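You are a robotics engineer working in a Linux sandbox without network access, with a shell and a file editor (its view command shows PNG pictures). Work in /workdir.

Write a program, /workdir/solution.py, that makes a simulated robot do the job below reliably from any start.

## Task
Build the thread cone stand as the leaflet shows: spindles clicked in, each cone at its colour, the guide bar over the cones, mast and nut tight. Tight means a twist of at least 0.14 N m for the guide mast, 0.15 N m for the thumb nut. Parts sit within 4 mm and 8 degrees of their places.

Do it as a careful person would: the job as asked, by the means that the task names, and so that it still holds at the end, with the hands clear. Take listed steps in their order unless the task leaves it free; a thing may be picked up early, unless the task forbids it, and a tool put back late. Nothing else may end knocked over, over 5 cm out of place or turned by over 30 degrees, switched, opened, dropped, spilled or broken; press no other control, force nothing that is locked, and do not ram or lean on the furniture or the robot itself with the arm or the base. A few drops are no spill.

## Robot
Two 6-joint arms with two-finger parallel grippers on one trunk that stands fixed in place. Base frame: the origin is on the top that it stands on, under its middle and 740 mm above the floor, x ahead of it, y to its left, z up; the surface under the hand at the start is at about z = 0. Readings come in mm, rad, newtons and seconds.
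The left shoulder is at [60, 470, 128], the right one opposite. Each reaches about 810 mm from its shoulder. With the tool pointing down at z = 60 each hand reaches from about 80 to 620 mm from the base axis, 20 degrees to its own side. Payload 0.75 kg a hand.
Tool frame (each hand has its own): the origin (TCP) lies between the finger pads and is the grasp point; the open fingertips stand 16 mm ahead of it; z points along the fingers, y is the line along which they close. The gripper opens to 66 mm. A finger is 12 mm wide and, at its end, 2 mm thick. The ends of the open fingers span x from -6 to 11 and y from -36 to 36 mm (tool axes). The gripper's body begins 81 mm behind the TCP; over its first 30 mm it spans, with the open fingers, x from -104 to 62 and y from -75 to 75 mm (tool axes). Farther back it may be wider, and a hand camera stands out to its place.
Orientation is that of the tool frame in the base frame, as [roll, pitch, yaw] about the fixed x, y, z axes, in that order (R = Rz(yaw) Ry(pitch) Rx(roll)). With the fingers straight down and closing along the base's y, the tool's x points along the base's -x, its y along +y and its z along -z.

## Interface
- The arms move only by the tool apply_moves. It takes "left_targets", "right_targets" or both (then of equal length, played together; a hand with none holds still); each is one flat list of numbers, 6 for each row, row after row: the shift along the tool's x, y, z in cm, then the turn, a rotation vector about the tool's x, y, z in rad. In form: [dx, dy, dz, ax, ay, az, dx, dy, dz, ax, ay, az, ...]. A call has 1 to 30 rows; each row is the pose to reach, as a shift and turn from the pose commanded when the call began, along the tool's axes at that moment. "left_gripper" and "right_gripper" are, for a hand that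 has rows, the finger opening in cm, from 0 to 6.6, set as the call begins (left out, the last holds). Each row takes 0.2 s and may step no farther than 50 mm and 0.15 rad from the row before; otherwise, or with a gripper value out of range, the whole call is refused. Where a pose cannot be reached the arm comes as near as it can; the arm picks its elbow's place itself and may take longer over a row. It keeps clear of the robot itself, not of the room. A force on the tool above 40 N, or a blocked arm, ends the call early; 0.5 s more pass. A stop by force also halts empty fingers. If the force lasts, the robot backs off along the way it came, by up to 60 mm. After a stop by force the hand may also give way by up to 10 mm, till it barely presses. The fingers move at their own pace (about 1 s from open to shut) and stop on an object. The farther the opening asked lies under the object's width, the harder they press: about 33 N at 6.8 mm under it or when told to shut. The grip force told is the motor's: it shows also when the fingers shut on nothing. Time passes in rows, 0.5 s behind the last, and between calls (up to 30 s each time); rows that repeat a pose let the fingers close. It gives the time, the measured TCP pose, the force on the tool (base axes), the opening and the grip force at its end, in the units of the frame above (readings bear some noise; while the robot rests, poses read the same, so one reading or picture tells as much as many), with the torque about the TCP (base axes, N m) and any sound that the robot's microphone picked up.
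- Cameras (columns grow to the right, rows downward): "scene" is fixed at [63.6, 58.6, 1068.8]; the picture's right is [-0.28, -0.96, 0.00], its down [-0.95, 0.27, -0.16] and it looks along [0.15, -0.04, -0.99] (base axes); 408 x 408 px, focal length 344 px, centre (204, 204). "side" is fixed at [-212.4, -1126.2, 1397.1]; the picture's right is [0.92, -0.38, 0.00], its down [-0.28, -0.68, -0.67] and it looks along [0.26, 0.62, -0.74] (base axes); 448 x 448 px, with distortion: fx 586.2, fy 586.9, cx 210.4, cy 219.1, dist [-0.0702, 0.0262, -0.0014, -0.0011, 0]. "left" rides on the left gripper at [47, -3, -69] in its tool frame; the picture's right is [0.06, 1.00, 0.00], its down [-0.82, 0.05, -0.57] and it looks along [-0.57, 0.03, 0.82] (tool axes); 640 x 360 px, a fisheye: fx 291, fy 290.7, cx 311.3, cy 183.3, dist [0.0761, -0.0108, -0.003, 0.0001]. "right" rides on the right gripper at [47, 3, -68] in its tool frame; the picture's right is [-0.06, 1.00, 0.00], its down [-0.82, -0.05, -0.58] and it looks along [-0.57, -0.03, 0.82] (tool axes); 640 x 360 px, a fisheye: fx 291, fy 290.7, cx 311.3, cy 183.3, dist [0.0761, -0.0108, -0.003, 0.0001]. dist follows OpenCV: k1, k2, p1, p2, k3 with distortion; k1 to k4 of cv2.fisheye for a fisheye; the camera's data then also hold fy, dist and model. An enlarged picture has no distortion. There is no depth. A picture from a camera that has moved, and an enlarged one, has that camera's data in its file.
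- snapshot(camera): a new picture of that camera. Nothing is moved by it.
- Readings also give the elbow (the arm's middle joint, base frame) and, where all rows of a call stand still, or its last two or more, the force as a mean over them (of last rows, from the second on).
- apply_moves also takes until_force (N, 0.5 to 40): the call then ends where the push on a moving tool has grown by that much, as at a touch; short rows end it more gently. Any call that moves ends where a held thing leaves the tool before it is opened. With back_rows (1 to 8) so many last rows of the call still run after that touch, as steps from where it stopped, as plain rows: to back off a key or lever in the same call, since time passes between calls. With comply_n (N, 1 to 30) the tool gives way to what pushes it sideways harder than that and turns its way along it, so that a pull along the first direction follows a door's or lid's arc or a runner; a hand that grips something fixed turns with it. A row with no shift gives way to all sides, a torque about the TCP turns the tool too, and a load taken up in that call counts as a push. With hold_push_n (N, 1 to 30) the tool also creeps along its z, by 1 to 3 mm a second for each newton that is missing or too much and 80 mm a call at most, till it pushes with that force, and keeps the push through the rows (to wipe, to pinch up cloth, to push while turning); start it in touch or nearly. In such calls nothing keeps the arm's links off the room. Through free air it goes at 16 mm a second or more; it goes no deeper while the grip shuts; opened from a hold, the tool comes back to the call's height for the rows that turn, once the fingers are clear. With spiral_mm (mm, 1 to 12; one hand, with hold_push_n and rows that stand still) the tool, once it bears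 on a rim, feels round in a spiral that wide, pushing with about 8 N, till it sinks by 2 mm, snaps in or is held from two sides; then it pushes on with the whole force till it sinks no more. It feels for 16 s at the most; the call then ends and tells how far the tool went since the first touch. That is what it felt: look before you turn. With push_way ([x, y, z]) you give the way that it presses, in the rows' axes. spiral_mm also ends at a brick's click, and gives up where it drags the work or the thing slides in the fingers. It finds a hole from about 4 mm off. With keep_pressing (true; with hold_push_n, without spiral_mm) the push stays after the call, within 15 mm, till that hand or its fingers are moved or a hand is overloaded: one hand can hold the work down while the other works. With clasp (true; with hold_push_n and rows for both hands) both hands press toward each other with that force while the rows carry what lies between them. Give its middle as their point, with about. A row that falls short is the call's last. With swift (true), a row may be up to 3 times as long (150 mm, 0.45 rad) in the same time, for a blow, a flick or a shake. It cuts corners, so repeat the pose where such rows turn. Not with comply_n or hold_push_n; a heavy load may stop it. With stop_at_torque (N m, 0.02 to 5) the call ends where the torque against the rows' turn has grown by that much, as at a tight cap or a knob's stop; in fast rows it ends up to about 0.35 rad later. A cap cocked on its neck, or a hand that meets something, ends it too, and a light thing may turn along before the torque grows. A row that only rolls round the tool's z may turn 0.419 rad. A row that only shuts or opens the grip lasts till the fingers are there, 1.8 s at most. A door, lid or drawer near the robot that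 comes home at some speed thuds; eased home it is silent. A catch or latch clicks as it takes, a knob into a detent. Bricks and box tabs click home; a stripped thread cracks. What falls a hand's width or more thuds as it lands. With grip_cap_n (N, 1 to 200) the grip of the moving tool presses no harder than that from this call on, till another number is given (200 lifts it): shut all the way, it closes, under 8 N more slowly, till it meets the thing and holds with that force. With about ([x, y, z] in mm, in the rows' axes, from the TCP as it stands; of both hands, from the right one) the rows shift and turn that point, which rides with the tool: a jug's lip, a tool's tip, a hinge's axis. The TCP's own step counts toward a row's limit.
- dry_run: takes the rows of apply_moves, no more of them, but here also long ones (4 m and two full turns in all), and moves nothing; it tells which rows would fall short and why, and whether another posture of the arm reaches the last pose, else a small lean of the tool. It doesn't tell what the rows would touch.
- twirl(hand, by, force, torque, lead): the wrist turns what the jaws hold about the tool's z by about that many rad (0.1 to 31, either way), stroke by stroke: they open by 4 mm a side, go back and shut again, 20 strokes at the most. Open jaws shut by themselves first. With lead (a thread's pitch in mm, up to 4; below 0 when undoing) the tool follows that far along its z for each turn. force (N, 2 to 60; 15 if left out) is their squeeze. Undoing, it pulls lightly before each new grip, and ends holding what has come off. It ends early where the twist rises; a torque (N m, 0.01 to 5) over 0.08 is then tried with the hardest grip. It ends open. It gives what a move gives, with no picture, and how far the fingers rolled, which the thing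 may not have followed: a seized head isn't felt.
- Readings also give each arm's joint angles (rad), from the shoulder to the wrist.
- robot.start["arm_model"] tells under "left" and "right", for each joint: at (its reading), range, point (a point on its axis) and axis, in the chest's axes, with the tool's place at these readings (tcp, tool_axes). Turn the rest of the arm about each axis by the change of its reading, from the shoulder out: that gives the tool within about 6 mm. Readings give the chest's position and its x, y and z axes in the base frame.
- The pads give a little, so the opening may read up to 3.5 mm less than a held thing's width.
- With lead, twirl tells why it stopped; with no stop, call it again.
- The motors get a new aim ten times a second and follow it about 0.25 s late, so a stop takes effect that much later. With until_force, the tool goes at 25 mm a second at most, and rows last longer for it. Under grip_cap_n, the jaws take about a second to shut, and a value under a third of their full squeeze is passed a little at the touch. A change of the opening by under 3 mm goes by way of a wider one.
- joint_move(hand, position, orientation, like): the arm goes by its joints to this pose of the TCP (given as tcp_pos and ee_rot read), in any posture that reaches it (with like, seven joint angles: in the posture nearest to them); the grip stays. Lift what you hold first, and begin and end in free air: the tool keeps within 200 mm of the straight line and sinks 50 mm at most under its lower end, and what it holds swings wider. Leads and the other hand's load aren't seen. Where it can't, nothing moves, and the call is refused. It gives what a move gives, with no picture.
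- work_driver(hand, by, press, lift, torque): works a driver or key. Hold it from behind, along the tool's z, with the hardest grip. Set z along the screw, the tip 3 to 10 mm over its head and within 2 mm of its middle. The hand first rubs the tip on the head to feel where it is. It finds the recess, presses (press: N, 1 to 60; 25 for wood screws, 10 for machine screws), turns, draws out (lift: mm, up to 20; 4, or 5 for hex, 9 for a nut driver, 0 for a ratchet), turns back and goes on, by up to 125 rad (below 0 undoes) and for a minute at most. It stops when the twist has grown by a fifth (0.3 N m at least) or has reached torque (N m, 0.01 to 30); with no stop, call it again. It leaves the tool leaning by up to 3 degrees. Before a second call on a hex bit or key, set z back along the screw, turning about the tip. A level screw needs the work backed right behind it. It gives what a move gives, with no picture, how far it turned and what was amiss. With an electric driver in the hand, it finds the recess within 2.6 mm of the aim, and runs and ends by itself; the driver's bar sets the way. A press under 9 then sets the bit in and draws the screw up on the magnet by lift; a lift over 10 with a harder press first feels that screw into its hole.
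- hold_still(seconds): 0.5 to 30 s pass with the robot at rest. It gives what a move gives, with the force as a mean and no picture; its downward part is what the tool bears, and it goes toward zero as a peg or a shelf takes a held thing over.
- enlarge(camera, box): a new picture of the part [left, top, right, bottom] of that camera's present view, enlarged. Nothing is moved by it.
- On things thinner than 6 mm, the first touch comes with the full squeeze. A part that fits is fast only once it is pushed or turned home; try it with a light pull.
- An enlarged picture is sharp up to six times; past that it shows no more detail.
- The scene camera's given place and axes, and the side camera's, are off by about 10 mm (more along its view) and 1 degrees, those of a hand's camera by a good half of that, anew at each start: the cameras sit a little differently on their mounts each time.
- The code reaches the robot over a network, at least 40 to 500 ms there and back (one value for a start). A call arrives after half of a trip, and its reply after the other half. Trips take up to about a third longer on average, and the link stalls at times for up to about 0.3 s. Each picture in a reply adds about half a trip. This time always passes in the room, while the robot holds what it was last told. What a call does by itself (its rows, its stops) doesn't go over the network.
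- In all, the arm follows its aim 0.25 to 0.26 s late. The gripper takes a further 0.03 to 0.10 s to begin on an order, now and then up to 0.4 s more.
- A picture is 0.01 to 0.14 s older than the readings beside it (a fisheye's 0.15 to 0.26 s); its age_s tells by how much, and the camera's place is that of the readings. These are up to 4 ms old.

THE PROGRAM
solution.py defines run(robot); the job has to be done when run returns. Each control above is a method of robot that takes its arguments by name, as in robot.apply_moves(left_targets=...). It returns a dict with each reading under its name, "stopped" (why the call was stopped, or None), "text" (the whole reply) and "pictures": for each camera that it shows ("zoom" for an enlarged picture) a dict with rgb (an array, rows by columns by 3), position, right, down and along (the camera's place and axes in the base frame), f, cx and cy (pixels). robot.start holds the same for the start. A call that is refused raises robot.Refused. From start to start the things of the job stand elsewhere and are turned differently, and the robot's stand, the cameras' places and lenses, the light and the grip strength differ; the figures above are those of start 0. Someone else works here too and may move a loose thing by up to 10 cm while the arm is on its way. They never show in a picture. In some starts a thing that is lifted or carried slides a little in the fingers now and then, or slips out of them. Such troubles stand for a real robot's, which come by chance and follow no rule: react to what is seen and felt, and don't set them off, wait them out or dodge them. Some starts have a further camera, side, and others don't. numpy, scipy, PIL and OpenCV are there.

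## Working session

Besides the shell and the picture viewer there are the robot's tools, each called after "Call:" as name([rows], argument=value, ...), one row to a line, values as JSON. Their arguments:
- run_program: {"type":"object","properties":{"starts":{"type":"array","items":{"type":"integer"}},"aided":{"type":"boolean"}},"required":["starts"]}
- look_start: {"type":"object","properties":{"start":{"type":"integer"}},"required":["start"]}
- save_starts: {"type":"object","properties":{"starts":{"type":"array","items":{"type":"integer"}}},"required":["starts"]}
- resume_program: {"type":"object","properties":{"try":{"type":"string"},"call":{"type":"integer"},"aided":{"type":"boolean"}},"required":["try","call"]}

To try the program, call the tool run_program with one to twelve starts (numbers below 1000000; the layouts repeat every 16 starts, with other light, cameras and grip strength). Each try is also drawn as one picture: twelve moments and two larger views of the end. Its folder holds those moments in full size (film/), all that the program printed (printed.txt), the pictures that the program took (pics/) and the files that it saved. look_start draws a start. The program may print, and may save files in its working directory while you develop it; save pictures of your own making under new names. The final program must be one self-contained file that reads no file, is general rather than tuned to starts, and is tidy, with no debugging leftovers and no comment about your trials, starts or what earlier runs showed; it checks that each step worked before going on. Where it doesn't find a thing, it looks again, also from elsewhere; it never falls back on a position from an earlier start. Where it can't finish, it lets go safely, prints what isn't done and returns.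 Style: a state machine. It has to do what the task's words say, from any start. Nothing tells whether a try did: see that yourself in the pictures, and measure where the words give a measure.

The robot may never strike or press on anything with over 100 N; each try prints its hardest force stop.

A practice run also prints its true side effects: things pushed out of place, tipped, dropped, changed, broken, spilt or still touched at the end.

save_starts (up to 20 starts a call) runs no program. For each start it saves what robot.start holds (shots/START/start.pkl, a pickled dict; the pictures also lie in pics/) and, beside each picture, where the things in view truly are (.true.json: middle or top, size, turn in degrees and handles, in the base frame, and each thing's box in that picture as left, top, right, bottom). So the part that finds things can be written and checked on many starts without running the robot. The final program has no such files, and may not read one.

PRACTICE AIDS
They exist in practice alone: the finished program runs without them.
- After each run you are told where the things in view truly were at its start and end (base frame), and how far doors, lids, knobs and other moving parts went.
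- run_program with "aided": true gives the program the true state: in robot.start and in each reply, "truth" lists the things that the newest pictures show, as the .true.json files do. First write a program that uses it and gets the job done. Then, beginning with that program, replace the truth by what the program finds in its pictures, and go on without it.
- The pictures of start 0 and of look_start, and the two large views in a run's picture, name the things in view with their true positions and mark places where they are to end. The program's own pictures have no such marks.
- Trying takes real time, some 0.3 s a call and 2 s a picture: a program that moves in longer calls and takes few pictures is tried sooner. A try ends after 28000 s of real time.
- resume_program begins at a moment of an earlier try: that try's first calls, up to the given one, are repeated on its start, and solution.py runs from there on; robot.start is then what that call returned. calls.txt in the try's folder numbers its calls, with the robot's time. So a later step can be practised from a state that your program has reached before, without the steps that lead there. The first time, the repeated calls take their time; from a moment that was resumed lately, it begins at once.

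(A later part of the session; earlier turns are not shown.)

```bash
cd /workdir && ls -la . src dev runs 2>/dev/null | head -120 && wc -l src/*.py dev/*.py
```

```text
.:
total 112
drwxr-xr-x  9 agent agent  4096 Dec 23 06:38 .
drwxr-xr-x 22 root  root   4096 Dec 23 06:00 ..
-rwxr-xr-x  1 agent agent   206 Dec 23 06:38 build.sh
drwxr-xr-x  2 agent agent  4096 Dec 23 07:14 dev
drwxr-xr-x  2 agent agent  4096 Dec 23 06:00 pics
drwxr-xr-x 21 agent agent  4096 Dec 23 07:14 runs
drwxr-xr-x 18 agent agent  4096 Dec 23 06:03 shots
-rw-r--r--  1 agent agent 69555 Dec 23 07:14 solution.py
drwxr-xr-x  2 agent agent  4096 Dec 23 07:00 src
drwxr-xr-x  3 agent agent  4096 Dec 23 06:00 start0
drwxr-xr-x  2 agent agent  4096 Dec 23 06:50 tmp

dev:
total 216
drwxr-xr-x 2 agent agent  4096 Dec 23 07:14 .
drwxr-xr-x 9 agent agent  4096 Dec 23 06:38 ..
-rw-r--r-- 1 agent agent  1669 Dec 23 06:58 core.py
-rw-r--r-- 1 agent agent   703 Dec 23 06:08 e1.py
-rw-r--r-- 1 agent agent  1334 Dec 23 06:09 e2.py
-rw-r--r-- 1 agent agent  1649 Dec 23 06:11 e3.py
-rw-r--r-- 1 agent agent  1082 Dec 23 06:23 e4.py
-rw-r--r-- 1 agent agent  1324 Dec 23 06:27 e5.py
-rw-r--r-- 1 agent agent   662 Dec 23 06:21 kin.py
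-rw-r--r-- 1 agent agent  1105 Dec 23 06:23 kin2.py
-rw-r--r-- 1 agent agent   463 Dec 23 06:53 sh.py
-rw-r--r-- 1 agent agent  1521 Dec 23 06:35 t1.py
-rw-r--r-- 1 agent agent   745 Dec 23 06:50 t2.py
-rw-r--r-- 1 agent agent   803 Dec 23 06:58 t3.py
-rw-r--r-- 1 agent agent  2823 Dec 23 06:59 t4.py
-rw-r--r-- 1 agent agent  4351 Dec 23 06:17 trk.py
-rw-r--r-- 1 agent agent  2159 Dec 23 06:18 trk2.py
-rw-r--r-- 1 agent agent  3762 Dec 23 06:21 trk3.py
-rw-r--r-- 1 agent agent   970 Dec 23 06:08 v1.py
-rw-r--r-- 1 agent agent  1432 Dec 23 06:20 v10.py
-rw-r--r-- 1 agent agent  1790 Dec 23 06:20 v11.py
-rw-r--r-- 1 agent agent   792 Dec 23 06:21 v12.py
-rw-r--r-- 1 agent agent  1897 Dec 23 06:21 v13.py
-rw-r--r-- 1 agent agent   781 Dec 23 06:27 v14.py
-rw-r--r-- 1 agent agent   587 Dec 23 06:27 v15.py
-rw-r--r-- 1 agent agent   411 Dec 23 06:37 v16.py
-rw-r--r-- 1 agent agent   423 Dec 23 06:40 v17.py
-rw-r--r-- 1 agent agent  2773 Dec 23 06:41 v18.py
-rw-r--r-- 1 agent agent   369 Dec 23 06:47 v19.py
-rw-r--r-- 1 agent agent   845 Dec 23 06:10 v2.py
-rw-r--r-- 1 agent agent  1137 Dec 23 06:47 v20.py
-rw-r--r-- 1 agent agent   948 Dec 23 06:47 v21.py
-rw-r--r-- 1 agent agent  1024 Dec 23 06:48 v22.py
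-rw-r--r-- 1 agent agent  2593 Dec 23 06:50 v23.py
-rw-r--r-- 1 agent agent   702 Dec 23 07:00 v24.py
-rw-r--r-- 1 agent agent   266 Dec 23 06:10 v3.py
-rw-r--r-- 1 agent agent   879 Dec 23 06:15 v4.py
-rw-r--r-- 1 agent agent  2053 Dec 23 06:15 v5.py
-rw-r--r-- 1 agent agent   825 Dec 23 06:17 v6.py
-rw-r--r-- 1 agent agent   733 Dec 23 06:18 v7.py
-rw-r--r-- 1 agent agent   627 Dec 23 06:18 v8.py
-rw-r--r-- 1 agent agent  1260 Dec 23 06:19 v9.py
-rw-r--r-- 1 agent agent   784 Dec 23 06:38 x1.py
-rw-r--r-- 1 agent agent  2034 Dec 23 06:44 x2.py
-rw-r--r-- 1 agent agent  1326 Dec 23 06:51 x3.py
-rw-r--r-- 1 agent agent   703 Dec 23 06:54 x4.py
-rw-r--r-- 1 agent agent  1460 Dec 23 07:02 x5.py
-rw-r--r-- 1 agent agent  1143 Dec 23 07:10 x6.py
-rw-r--r-- 1 agent agent  1774 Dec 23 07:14 x7.py
-rw-r--r-- 1 agent agent 11564 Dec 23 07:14 xl.py
-rw-r--r-- 1 agent agent  2706 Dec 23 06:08 xlib.py

runs:
total 84
drwxr-xr-x 21 agent agent 4096 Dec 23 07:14 .
drwxr-xr-x  9 agent agent 4096 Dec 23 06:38 ..
drwxr-xr-x  4 agent agent 4096 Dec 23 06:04 002_start8
drwxr-xr-x  3 agent agent 4096 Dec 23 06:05 003_start1
drwxr-xr-x  4 agent agent 4096 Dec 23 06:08 004_start8
drwxr-xr-x  4 agent agent 4096 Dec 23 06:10 005_start8
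drwxr-xr-x  4 agent agent 4096 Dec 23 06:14 006_start10
drwxr-xr-x  4 agent agent 4096 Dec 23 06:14 006_start4
drwxr-xr-x  4 agent agent 4096 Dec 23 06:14 006_start8
drwxr-xr-x  4 agent agent 4096 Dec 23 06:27 007_start26
drwxr-xr-x  4 agent agent 4096 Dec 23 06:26 007_start8
drwxr-xr-x  4 agent agent 4096 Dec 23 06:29 008_start8
drwxr-xr-x  4 agent agent 4096 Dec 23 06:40 009_start4
drwxr-xr-x  4 agent agent 4096 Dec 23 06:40 009_start8
drwxr-xr-x  4 agent agent 4096 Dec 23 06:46 010_start5
drwxr-xr-x  4 agent agent 4096 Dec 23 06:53 011_start4
drwxr-xr-x  4 agent agent 4096 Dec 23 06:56 012_start4
drwxr-xr-x  4 agent agent 4096 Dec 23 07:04 013_start4
drwxr-xr-x  4 agent agent 4096 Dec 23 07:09 014_start4
drwxr-xr-x  4 agent agent 4096 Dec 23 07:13 015_start4
drwxr-xr-x  4 agent agent 4096 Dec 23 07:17 016_start4

src:
total 76
drwxr-xr-x 2 agent agent  4096 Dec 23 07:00 .
drwxr-xr-x 9 agent agent  4096 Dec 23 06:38 ..
-rw-r--r-- 1 agent agent   784 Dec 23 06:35 a_head.py
-rw-r--r-- 1 agent agent  6528 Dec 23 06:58 b_geom.py
-rw-r--r-- 1 agent agent 15317 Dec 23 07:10 c_arm.py
-rw-r--r-- 1 agent agent 12743 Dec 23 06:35 d_locate.py
-rw-r--r-- 1 agent agent  2549 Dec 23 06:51 e_fingers.py
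-rw-r--r-- 1 agent agent  6202 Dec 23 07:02 f_room.py
-rw-r--r-- 1 agent agent 12094 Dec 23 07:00 g_shapes.py
    22 src/a_head.py
   190 src/b_geom.py
   321 src/c_arm.py
   221 src/d_locate.py
    49 src/e_fingers.py
   117 src/f_room.py
   203 src/g_shapes.py
    28 dev/core.py
    18 dev/e1.py
    28 dev/e2.py
    31 dev/e3.py
    17 dev/e4.py
    25 dev/e5.py
    13 dev/kin.py
    15 dev/kin2.py
     8 dev/sh.py
    19 dev/t1.py
    13 dev/t2.py
    10 dev/t3.py
    38 dev/t4.py
    71 dev/trk.py
    32 dev/trk2.py
    54 dev/trk3.py
    19 dev/v1.py
    19 dev/v10.py
    24 dev/v11.py
    13 dev/v12.py
    30 dev/v13.py
    12 dev/v14.py
    10 dev/v15.py
     7 dev/v16.py
     8 dev/v17.py
    51 dev/v18.py
     8 dev/v19.py
    18 dev/v2.py
    15 dev/v20.py
    10 dev/v21.py
    18 dev/v22.py
    46 dev/v23.py
    10 dev/v24.py
     5 dev/v3.py
    16 dev/v4.py
    41 dev/v5.py
    13 dev/v6.py
    11 dev/v7.py
    13 dev/v8.py
    24 dev/v9.py
    15 dev/x1.py
    28 dev/x2.py
    17 dev/x3.py
    13 dev/x4.py
    22 dev/x5.py
    16 dev/x6.py
    19 dev/x7.py
   164 dev/xl.py
    52 dev/xlib.py
  2330 total
```

```bash
cd /workdir && cat src/a_head.py src/b_geom.py src/c_arm.py
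```

```text
"""Builds the thread cone stand: mast, spindles, adapters, cones, guide bar and thumb nut.

Lengths are in mm, angles in rad, forces in N. Poses are 4 x 4 matrices.
"""

import cv2
import numpy as np
from scipy.linalg import block_diag
from scipy.ndimage import gaussian_filter1d
from scipy.optimize import least_squares
from scipy.spatial.transform import Rotation

# ---------------------------------------------------------------- the kit

MAT_TOP = 9.0
MAT_HALF = np.array([150.0, 400.0])
MAT_COLOUR = np.array([68.0, 84.0, 68.0])
BASE_TOP = 25.0
BASE_HALF = np.array([50.0, 155.0])
BASE_COLOUR = np.array([135.0, 152.0, 128.0])
SEATS = (118.0, 50.0, -50.0, -118.0)
THREAD_COLOURS = {"cream": (215, 190, 140), "amber": (205, 140, 40), "red": (125, 35, 45), "black": (42, 38, 35)}


# ---------------------------------------------------------------- geometry

UP = np.array([0.0, 0.0, 1.0])
DOWN = np.diag([-1.0, 1.0, -1.0])


def unit(v):
    v = np.asarray(v, float)
    return v / np.maximum(np.linalg.norm(v, axis=-1, keepdims=True), 1e-12)


def length(v):
    return np.linalg.norm(v, axis=-1)


def turn(vector):
    """Rotation matrices of rotation vectors."""
    vector = np.array(vector, float)
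    return Rotation.from_rotvec(vector.reshape(-1, 3)).as_matrix().reshape(vector.shape + (3,))


def turn_vector(R):
    return Rotation.from_matrix(np.array(R).reshape(-1, 3, 3)).as_rotvec().reshape(R.shape[:-1])


def about(axis, angle):
    """Rotation matrices about a coordinate axis (0, 1 or 2)."""
    angle = np.asarray(angle, float)
    i, j = (axis + 1) % 3, (axis + 2) % 3
    R = np.zeros(angle.shape + (3, 3))
    R[..., axis, axis] = 1
    R[..., i, i] = R[..., j, j] = np.cos(angle)
    R[..., j, i] = np.sin(angle)
    R[..., i, j] = -np.sin(angle)
    return R


def pose(R=np.eye(3), p=(0, 0, 0)):
    R, p = np.asarray(R, float), np.asarray(p, float)
    T = np.zeros(np.broadcast_shapes(R.shape[:-2], p.shape[:-1]) + (4, 4))
    T[..., :3, :3], T[..., :3, 3], T[..., 3, 3] = R, p, 1
    return T


def inverse(T):
    Rt = np.swapaxes(T[..., :3, :3], -1, -2)
    return pose(Rt, -(Rt @ T[..., :3, 3:])[..., 0])


def carry(T, points):
    """Points (n, 3), or a single point, carried by one pose or by a stack of poses."""
    points = np.asarray(points, float)
    if points.ndim == 1:
        return T[..., :3, :3] @ points + T[..., :3, 3]
    return points @ np.swapaxes(T[..., :3, :3], -1, -2) + T[..., None, :3, 3]


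def shifted(T, shift):
    return pose(T[..., :3, :3], T[..., :3, 3] + shift)


def nudged(T, x):
    """T shifted by x[:3] and turned about its own origin by x[3:], both in world axes."""
    x = np.asarray(x, float)
    return pose(turn(x[..., 3:]) @ T[..., :3, :3], T[..., :3, 3] + x[..., :3])


def difference(A, B):
    """The x for which nudged(B, x) is A."""
    R = A[..., :3, :3] @ np.swapaxes(B[..., :3, :3], -1, -2)
    return np.concatenate([A[..., :3, 3] - B[..., :3, 3], turn_vector(R)], -1)


def blend(A, B, share):
    return nudged(A, np.multiply.outer(share, difference(B, A)))


def flat_pose(x, y, yaw, z=0.0):
    return pose(about(2, yaw), (x, y, z))


def yaw_of(T):
    return np.arctan2(T[1, 0], T[0, 0])


def axis_pose(foot, axis):
    """The pose at foot whose z is axis, turned no more than that needs."""
    axis = unit(axis)
    hinge = np.cross(UP, axis)
    hinge = unit(hinge) if length(hinge) > 1e-9 else np.array([1.0, 0.0, 0.0])
    return pose(turn(hinge * np.arccos(np.clip(axis[2], -1, 1))), foot)


def tilt_of(T):
    return np.arccos(np.clip(T[..., 2, 2], -1, 1))


def grid(*axes):
    return np.stack(np.meshgrid(*axes, indexing="ij"), -1).reshape(-1, len(axes)).astype(float)


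def span(half, step):
    n = int(round(half / step))
    return np.arange(-n, n + 1) * step


def nearest_rotation(M):
    u, _, v = np.linalg.svd(M)
    return u @ v


def sample(image, uv):
    """The image's values at an array of pixel positions."""
    flat = np.asarray(uv, np.float32).reshape(-1, 2)
    count = len(flat)
    maps = np.zeros((count // 1024 + 1, 1024, 2), np.float32)
    maps.reshape(-1, 2)[:count] = flat
    values = cv2.remap(image, maps, None, cv2.INTER_LINEAR, borderMode=cv2.BORDER_REPLICATE)
    return values.reshape((-1,) + image.shape[2:])[:count].reshape(uv.shape[:-1] + image.shape[2:])


def summit(before, peak, after):
    """Where the parabola through three equally spaced values peaks, in steps from the middle."""
    return np.clip(0.5 * (before - after) / np.minimum(before - 2 * peak + after, -1e-9), -1, 1)


class View:
    """A picture with its lens and its pose (x right, y down, z along the view)."""

    def __init__(self, picture):
        self.rgb = np.asarray(picture["rgb"], np.float32)
        self.size = np.array(self.rgb.shape[1::-1])
        self.focal = np.array([picture["f"], picture.get("fy", picture["f"])], float)
        self.centre = np.array([picture["cx"], picture["cy"]], float)
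        self.fisheye = np.array(picture["dist"], float) if picture.get("model") == "fisheye" else None
        axes = np.column_stack([picture[name] for name in ("right", "down", "along")])
        self.told = pose(nearest_rotation(axes), picture["position"])
        self.T = self.told
        self.cache = {}
        self.hand = None

    @property
    def eye(self):
        return self.T[:3, 3]

    def project(self, points, T=None):
        T = self.T if T is None else T
        return self.lens((np.asarray(points, float) - T[:3, 3]) @ T[:3, :3])

    def lens(self, local):
        if self.fisheye is None:
            return local[..., :2] / np.maximum(local[..., 2:], 1e-3) * self.focal + self.centre
        off = np.maximum(np.hypot(local[..., 0], local[..., 1]), 1e-9)
        bent = self.bend(np.minimum(np.arctan2(off, local[..., 2]), 1.6))
        return local[..., :2] * (bent / off)[..., None] * self.focal + self.centre

    def bend(self, angle):
        return angle * np.polyval(np.r_[self.fisheye[::-1], 1], angle ** 2)

    def rays(self, uv):
        xy = (np.asarray(uv, float) - self.centre) / self.focal
        if self.fisheye is None:
            local = np.concatenate([xy, np.ones_like(xy[..., :1])], -1)
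        else:
            angles = np.linspace(0, 1.5, 300)
            angle = np.interp(length(xy), self.bend(angles), angles)[..., None]
            local = np.concatenate([unit(xy) * np.sin(angle), np.cos(angle)], -1)
        return unit(local) @ self.T[:3, :3].T

    def on_level(self, uv, z):
        rays = self.rays(uv)
        return self.eye + rays * ((z - self.eye[2]) / np.minimum(rays[..., 2:], -1e-3))

    def inside(self, uv, margin=0.0):
        return ((uv >= margin) & (uv <= self.size - 1 - margin)).all(-1)

    def hidden(self, points):
        """Whether the fingers of the camera's own hand cover the points."""
        return fingers_hide(*self.hand, self.eye, points) if self.hand else np.zeros(len(points), bool)

    def scale(self, point):
        """Pixels to a millimetre at that point."""
        return self.focal[0] / length(point - self.eye)

    def from_above(self, T, x, y):
        """The picture laid on the x-y plane of T, at the given coordinates (rows, columns)."""
        uv = self.project(carry(T, grid(x, y, [0.0]))).reshape(len(x), len(y), 2)
        return sample(self.rgb, uv), self.inside(uv)


# ---------------------------------------------------------------- arms

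class Trouble(Exception):
    """A step did not work out; the state machine looks again and decides anew."""


class Linkage:
    """Nominal kinematics of one arm. Angles: base, shoulder, elbow, roll, pitch, spin."""

    JOINTS = [0, 1, 3, 4, 5, 6]

    def __init__(self, model, chest):
        points = np.array(model["point"], float)[self.JOINTS] + chest
        axes = np.array(model["axis"], float)[self.JOINTS]
        tcp = np.array(model["tcp"], float) + chest
        self.shoulder, elbow, wrist = points[1], points[2], points[4]
        self.upper, self.fore, self.hand = length(elbow - self.shoulder), length(wrist - elbow), length(tcp - wrist)
        self.sign = np.ones(6)
        self.sign[[0, 3, 5]] = np.sign([axes[0, 2], axes[3] @ (wrist - elbow), axes[5] @ (tcp - wrist)])
        q = np.array(model["at"])[self.JOINTS] * self.sign
        outward = (elbow - self.shoulder) @ about(2, q[0])
        self.crank = np.arctan2(outward[0], outward[2]) - q[1]
        self.limits = np.sort(np.array(model["range"], float)[self.JOINTS] * self.sign[:, None], axis=1)
        self.start = pose(nearest_rotation(np.array(model["tool_axes"], float).T), tcp)

    def forward(self, q):
        """The tool's pose, the elbow and the wrist."""
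        base = about(2, q[..., 0])
        elbow = self.shoulder + (base @ about(1, q[..., 1] + self.crank))[..., 2] * self.upper
        fore = base @ about(1, q[..., 1] + q[..., 2])
        wrist = elbow + fore[..., 2] * self.fore
        R = fore @ about(2, q[..., 3]) @ about(1, q[..., 4]) @ about(2, q[..., 5])
        return pose(R, wrist + R[..., 2] * self.hand), elbow, wrist

    def backward(self, T):
        w = T[..., :3, 3] - T[..., :3, 2] * self.hand - self.shoulder
        out = np.hypot(w[..., 0], w[..., 1])
        cosine = (out ** 2 + w[..., 2] ** 2 - self.upper ** 2 - self.fore ** 2) / (2 * self.upper * self.fore)
        bend = np.arccos(np.clip(cosine, -1, 1))
        lift = np.arctan2(out, w[..., 2]) - np.arctan2(self.fore * np.sin(bend), self.upper + self.fore * np.cos(bend))
        base = np.arctan2(w[..., 1], w[..., 0])
        M = np.swapaxes(about(2, base) @ about(1, lift + bend), -1, -2) @ T[..., :3, :3]
        return np.stack([base, lift - self.crank, bend + self.crank, np.arctan2(M[..., 1, 2], M[..., 0, 2]),
                         np.arccos(np.clip(M[..., 2, 2], -1, 1)), np.arctan2(M[..., 2, 1], -M[..., 2, 0])], -1)

    def jacobian(self, q):
        """How the tool shifts and turns (rows) with each joint (columns)."""
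        moved = self.forward(q + 1e-5 * np.eye(6))[0]
        return difference(moved, self.forward(q)[0]).T / 1e-5

    def weight(self, q):
        """Rough torques of the arm's own weight on each joint, in N m."""
        T, elbow, wrist = self.forward(q)
        base = about(2, q[..., 0])
        fore = unit(wrist - elbow)
        pitch = (base @ about(1, q[..., 1] + q[..., 2]) @ about(2, q[..., 3]))[..., 1]
        masses = [(0.8, (self.shoulder + elbow) / 2), (0.7, (elbow + wrist) / 2), (0.75, carry(T, [-15, 0, -105]))]
        joints = [(base[..., 1], self.shoulder, 0), (base[..., 1], elbow, 1), (fore, wrist, 2), (pitch, wrist, 2)]
        torques = np.zeros(q.shape)
        for k, (axis, origin, first) in enumerate(joints):
            for mass, middle in masses[first:]:
                torques[..., k + 1] += (np.cross(middle - origin, -0.00981 * mass * UP) * axis).sum(-1)
        return torques

    def slack(self, q):
        """How far (rad) a posture stays from the joints' limits and from the singular postures."""
        room = np.minimum(q - self.limits[:, 0], self.limits[:, 1] - q).min(-1)
        return np.minimum(room, np.minimum(q[..., 2] - self.crank - 0.12, q[..., 4] - 0.12))


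class Calibration:
    """Where tool and camera truly are for given readings, learnt from located pictures.

    Parameters: joint offsets (6), sag under weight (4), shift and tilt of the arm's foot (5),
    shift and turn of the camera on its mount (6).
    """

    SPREAD = np.r_[[0.04, 0.03, 0.03, 0.05, 0.05, 0.06], [0.002, 0.004, 0.008, 0.008],
                   [25, 25, 8, 0.004, 0.004], [8, 6, 8, 0.012, 0.012, 0.012]]
    USUAL = np.r_[np.zeros(6), [0, -0.002, -0.005, -0.004], np.zeros(11)]
    SCATTER = np.r_[[0.25] * 3, [0.0007] * 3]

    def __init__(self, linkage, camera):
        self.linkage = linkage
        self.told_mount = inverse(linkage.start) @ camera
        self.theta = self.USUAL.copy()
        self.cov = np.diag(self.SPREAD ** 2)
        self.sightings = []
        self.mount_sighting = None

    def foot(self, theta):
        shoulder = pose(p=self.linkage.shoulder)
        return nudged(shoulder, np.r_[theta[10:15], 0]) @ inverse(shoulder)

    def bias(self, q, theta):
        return theta[:6] + np.r_[0, theta[6:10], 0] * self.linkage.weight(q)

    def tool(self, q, theta=None):
        theta = self.theta if theta is None else theta
        return self.foot(theta) @ self.linkage.forward(q + self.bias(q, theta))[0]

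    def mount(self, theta=None):
        return nudged(self.told_mount, (self.theta if theta is None else theta)[15:])

    def camera(self, q, theta=None):
        return self.tool(q, theta) @ self.mount(theta)

    def posture(self, T):
        """The readings at which the tool truly has the pose T."""
        q = self.linkage.backward(inverse(self.foot(self.theta)) @ T)
        return q - self.bias(q - self.theta[:6], self.theta)

    def doubt(self, q):
        """Covariance of the camera's predicted pose."""
        here = self.camera(q)
        J = np.array([difference(self.camera(q, self.theta + step), here) for step in np.diag(self.SPREAD) * 1e-3])
        J = J.T / (self.SPREAD * 1e-3)
        return J @ self.cov @ J.T + np.diag((2 * self.SCATTER) ** 2)

    @staticmethod
    def root(information, scatter):
        capped = information - information @ np.linalg.solve(information + np.diag(scatter ** -2.0), information)
        values, vectors = np.linalg.eigh((capped + capped.T) / 2)
        return (vectors * np.sqrt(np.maximum(values, 0))).T

    def learn_mount(self, mount, information):
        self.mount_sighting = (mount, self.root(information, np.r_[[0.15] * 3, [0.002] * 3]))
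        self.refit()

    def learn(self, q, camera, information):
        """Takes in a located picture; it replaces an older one from nearly the same posture."""
        self.sightings = [s for s in self.sightings if np.abs(s[0] - q).max() > 0.08]
        self.sightings.append((q, camera, self.root(information, self.SCATTER)))
        self.refit()

    def refit(self):
        def misfits(theta):
            rows = []
            if self.sightings:
                q, cameras, roots = (np.array(column) for column in zip(*self.sightings))
                rows.append((roots @ difference(self.camera(q, theta), cameras)[..., None])[..., 0])
            if self.mount_sighting:
                mount, root = self.mount_sighting
                rows.append([root @ difference(self.mount(theta), mount)])
            return np.concatenate(rows)

        for repeat in range(4):
            r = misfits(self.theta)
            J = np.stack([misfits(self.theta + step) - r for step in np.diag(self.SPREAD) * 1e-4], -1) / 1e-4
            trust = 1 / np.sqrt(1 + (r ** 2).sum(1) / 20) if repeat else np.ones(len(r))
            J, r = (J * trust[:, None, None]).reshape(-1, len(self.theta)), (r * trust[:, None]).ravel()
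            H = J.T @ J + np.eye(len(self.theta))
            self.theta = self.theta - np.linalg.solve(H, J.T @ r + (self.theta - self.USUAL) / self.SPREAD) * self.SPREAD
        self.cov = np.linalg.inv(H) * np.outer(self.SPREAD, self.SPREAD)


class Link:
    """The connection to the robot; it keeps the newest readings."""

    def __init__(self, robot):
        self.robot = robot
        self.readings = robot.start
        self.heard = ""

    def call(self, control, **arguments):
        try:
            reply = getattr(self.robot, control)(**arguments)
        except self.robot.Refused as refusal:
            raise Trouble(f"{control} was refused: {refusal}") from refusal
        if "time_s" in reply:
            self.readings = reply
            self.heard += str(reply.get("sound") or "")
        return reply

    def picture(self, camera, box=None):
        if box is None:
            return View(self.call("snapshot", camera=camera)["pictures"][camera])
        return View(self.call("enlarge", camera=camera, box=[int(round(edge)) for edge in box])["pictures"]["zoom"])


class Arm:
    """One arm: moves to true poses, making up for the joints' lag behind their commands."""

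    STIFFNESS = np.array([60.0, 330.0, 250.0, 20.0, 100.0, 10.0])

    def __init__(self, link, side):
        start = link.robot.start
        self.link, self.side = link, side
        self.linkage = Linkage(start["arm_model"][side], np.array(start["chest position"], float))
        self.lens = View(start["pictures"][side])
        self.calibration = Calibration(self.linkage, self.lens.told)
        self.learnt_lag = np.zeros((2, 6))
        self.part = self.hold = None
        self.forget_command()

    def read(self, name):
        return np.array(self.link.readings[f"{self.side}_{name}"], float)

    @property
    def q(self):
        return self.read("joint angles")[Linkage.JOINTS] * self.linkage.sign

    @property
    def width(self):
        return float(self.read("width"))

    @property
    def force(self):
        return self.read("mean force" if f"{self.side}_mean force" in self.link.readings else "wrist_force")

    @property
    def tool(self):
        return self.calibration.tool(self.q)

    def posture(self, T):
        return self.calibration.posture(T)

    def posture_in(self, view):
        """The posture at which a picture was taken; finer than the joints' readings."""
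        return self.linkage.backward(view.told @ inverse(self.calibration.told_mount))

    def lag(self, q):
        """Command minus reading, for each joint when it moves backward (row 0) and forward (row 1)."""
        load = self.linkage.weight(q)
        back = np.array([-3.5, -13.0 - 5.7 * load[1], -11.0, -4.0, -5.0, -6.0])
        forth = np.array([3.5, 3.0 - 1.2 * load[1], 4.0, 4.0, 7.0, 6.0])
        return np.array([back, forth]) / 1000 + self.learnt_lag

    def forget_command(self):
        """After the robot has moved by its own rules, the command is only roughly known."""
        self.command = self.q + self.lag(self.q).mean(0)
        self.unsure = np.ones(6, bool)

    def send(self, commands, grip=None, rest=1, **options):
        """Plays joint commands as rows, in as many calls as that takes. False if it was stopped."""
        rows = []
        for aim in commands:
            last = rows[-1] if rows else self.command
            step = difference(self.linkage.forward(aim)[0], self.linkage.forward(last)[0])
            pieces = int(max(length(step[:3]) / 44, length(step[3:]) / 0.135)) + 1
            rows += [last + (aim - last) * (i + 1) / pieces for i in range(pieces)]
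        rows += [rows[-1] if rows else self.command] * rest
        for first in range(0, len(rows), 30):
            batch = np.array(rows[first:first + 30])
            steps = inverse(self.linkage.forward(self.command)[0]) @ self.linkage.forward(batch)[0]
            targets = np.c_[steps[:, :3, 3] / 10, turn_vector(steps[:, :3, :3])]
            arguments = {f"{self.side}_targets": targets.ravel().tolist(), **options}
            if grip is not None and first == 0:
                arguments[f"{self.side}_gripper"] = float(np.clip(grip / 10, 0, 6.6))
            reply = self.link.call("apply_moves", **arguments)
            self.command = batch[-1]
            if reply["stopped"]:
                self.forget_command()
                return False
        return True

    def follow(self, path, grip=None, free=True, **options):
        """Runs through postures (as read). In free air, what is left over at the end teaches the lag."""
        begin = at = self.q
        commands, command, heading = [], self.command, np.zeros(6, int)
        for q in path:
            moves = np.abs(q - at) > 0.0018
            heading = np.where(moves, np.sign(q - at), heading).astype(int)
            at = np.where(moves | (heading * (q - at) > 0), q, at)
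            back, forth = self.lag(q)
            command = np.select([heading > 0, heading < 0], [at + forth, at + back], command)
            commands.append(command)
        if not self.send(commands, grip, **options):
            raise Trouble(f"the {self.side} arm was stopped: {self.link.readings['stopped']}")
        if free:
            short = at - self.q
            for joint in np.nonzero(heading)[0]:
                if self.unsure[joint]:
                    self.command[joint] -= short[joint]
                    self.unsure[joint] = abs(self.q[joint] - begin[joint]) < 0.004
                else:
                    self.learnt_lag[int(heading[joint] > 0), joint] += 0.3 * np.clip(short[joint], -0.015, 0.015)

    def line(self, T, step=12.0, start=None):
        """Postures on the straight way to the pose T."""
        start = self.tool if start is None else start
        way = difference(T, start)
        count = int(max(length(way[:3]) / step, length(way[3:]) / 0.1)) + 1
        return self.posture(blend(start, T, np.arange(1, count + 1) / count))

    def glide(self, T, step=12.0, **options):
        path = self.line(T, step)
        if self.linkage.slack(path).min() < 0:
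            raise Trouble(f"the {self.side} arm cannot reach there")
        self.follow(path, **options)

    def settle(self, T, within=1.0, tries=4):
        """Repeats the move until the readings put the tool at T."""
        for _ in range(tries):
            miss = difference(T, self.tool)
            if length(miss[:3]) < within and length(miss[3:]) < 0.012:
                break
            self.glide(T, 8.0)

    def trim(self, q, point, error, axis):
        """A small step from the posture q that shifts a carried point by error[:3] and turns the axis
        by error[3:]. The wrist sticks and jumps, so it is left still unless the axis leans."""
        J = self.linkage.jacobian(q)
        J[:3] += np.cross(J[3:].T, point - self.calibration.tool(q)[:3, 3]).T
        if axis is not None:
            J[3:] -= np.outer(axis, axis) @ J[3:]
        step = np.r_[np.linalg.lstsq(np.r_[J[:3, :3], 12 * np.eye(3)], np.r_[error[:3], 0, 0, 0], rcond=None)[0], 0, 0, 0]
        if length(error[3:] - J[3:] @ step) > 0.017:
            step = np.linalg.lstsq(np.r_[J[:3], 300 * J[3:], 8 * np.eye(6)], np.r_[error[:3], 300 * error[3:], np.zeros(6)], rcond=None)[0]
        back, forth = self.lag(q)
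        middle, edge = (back + forth) / 2, 0.3 * (forth - back)
        lag = self.command - q
        lag = np.where(step > 0, np.maximum(lag, middle + edge), np.minimum(lag, middle - edge))
        moves = np.abs(step) * np.maximum(length(J[:3].T), 100) > 0.25
        if not self.send([np.where(moves, q + 0.9 * step + lag, self.command)]):
            raise Trouble(f"the {self.side} arm was stopped")

    def fingers(self, opening, force=200.0, rows=6):
        self.send([], opening, rest=rows, grip_cap_n=force)
```

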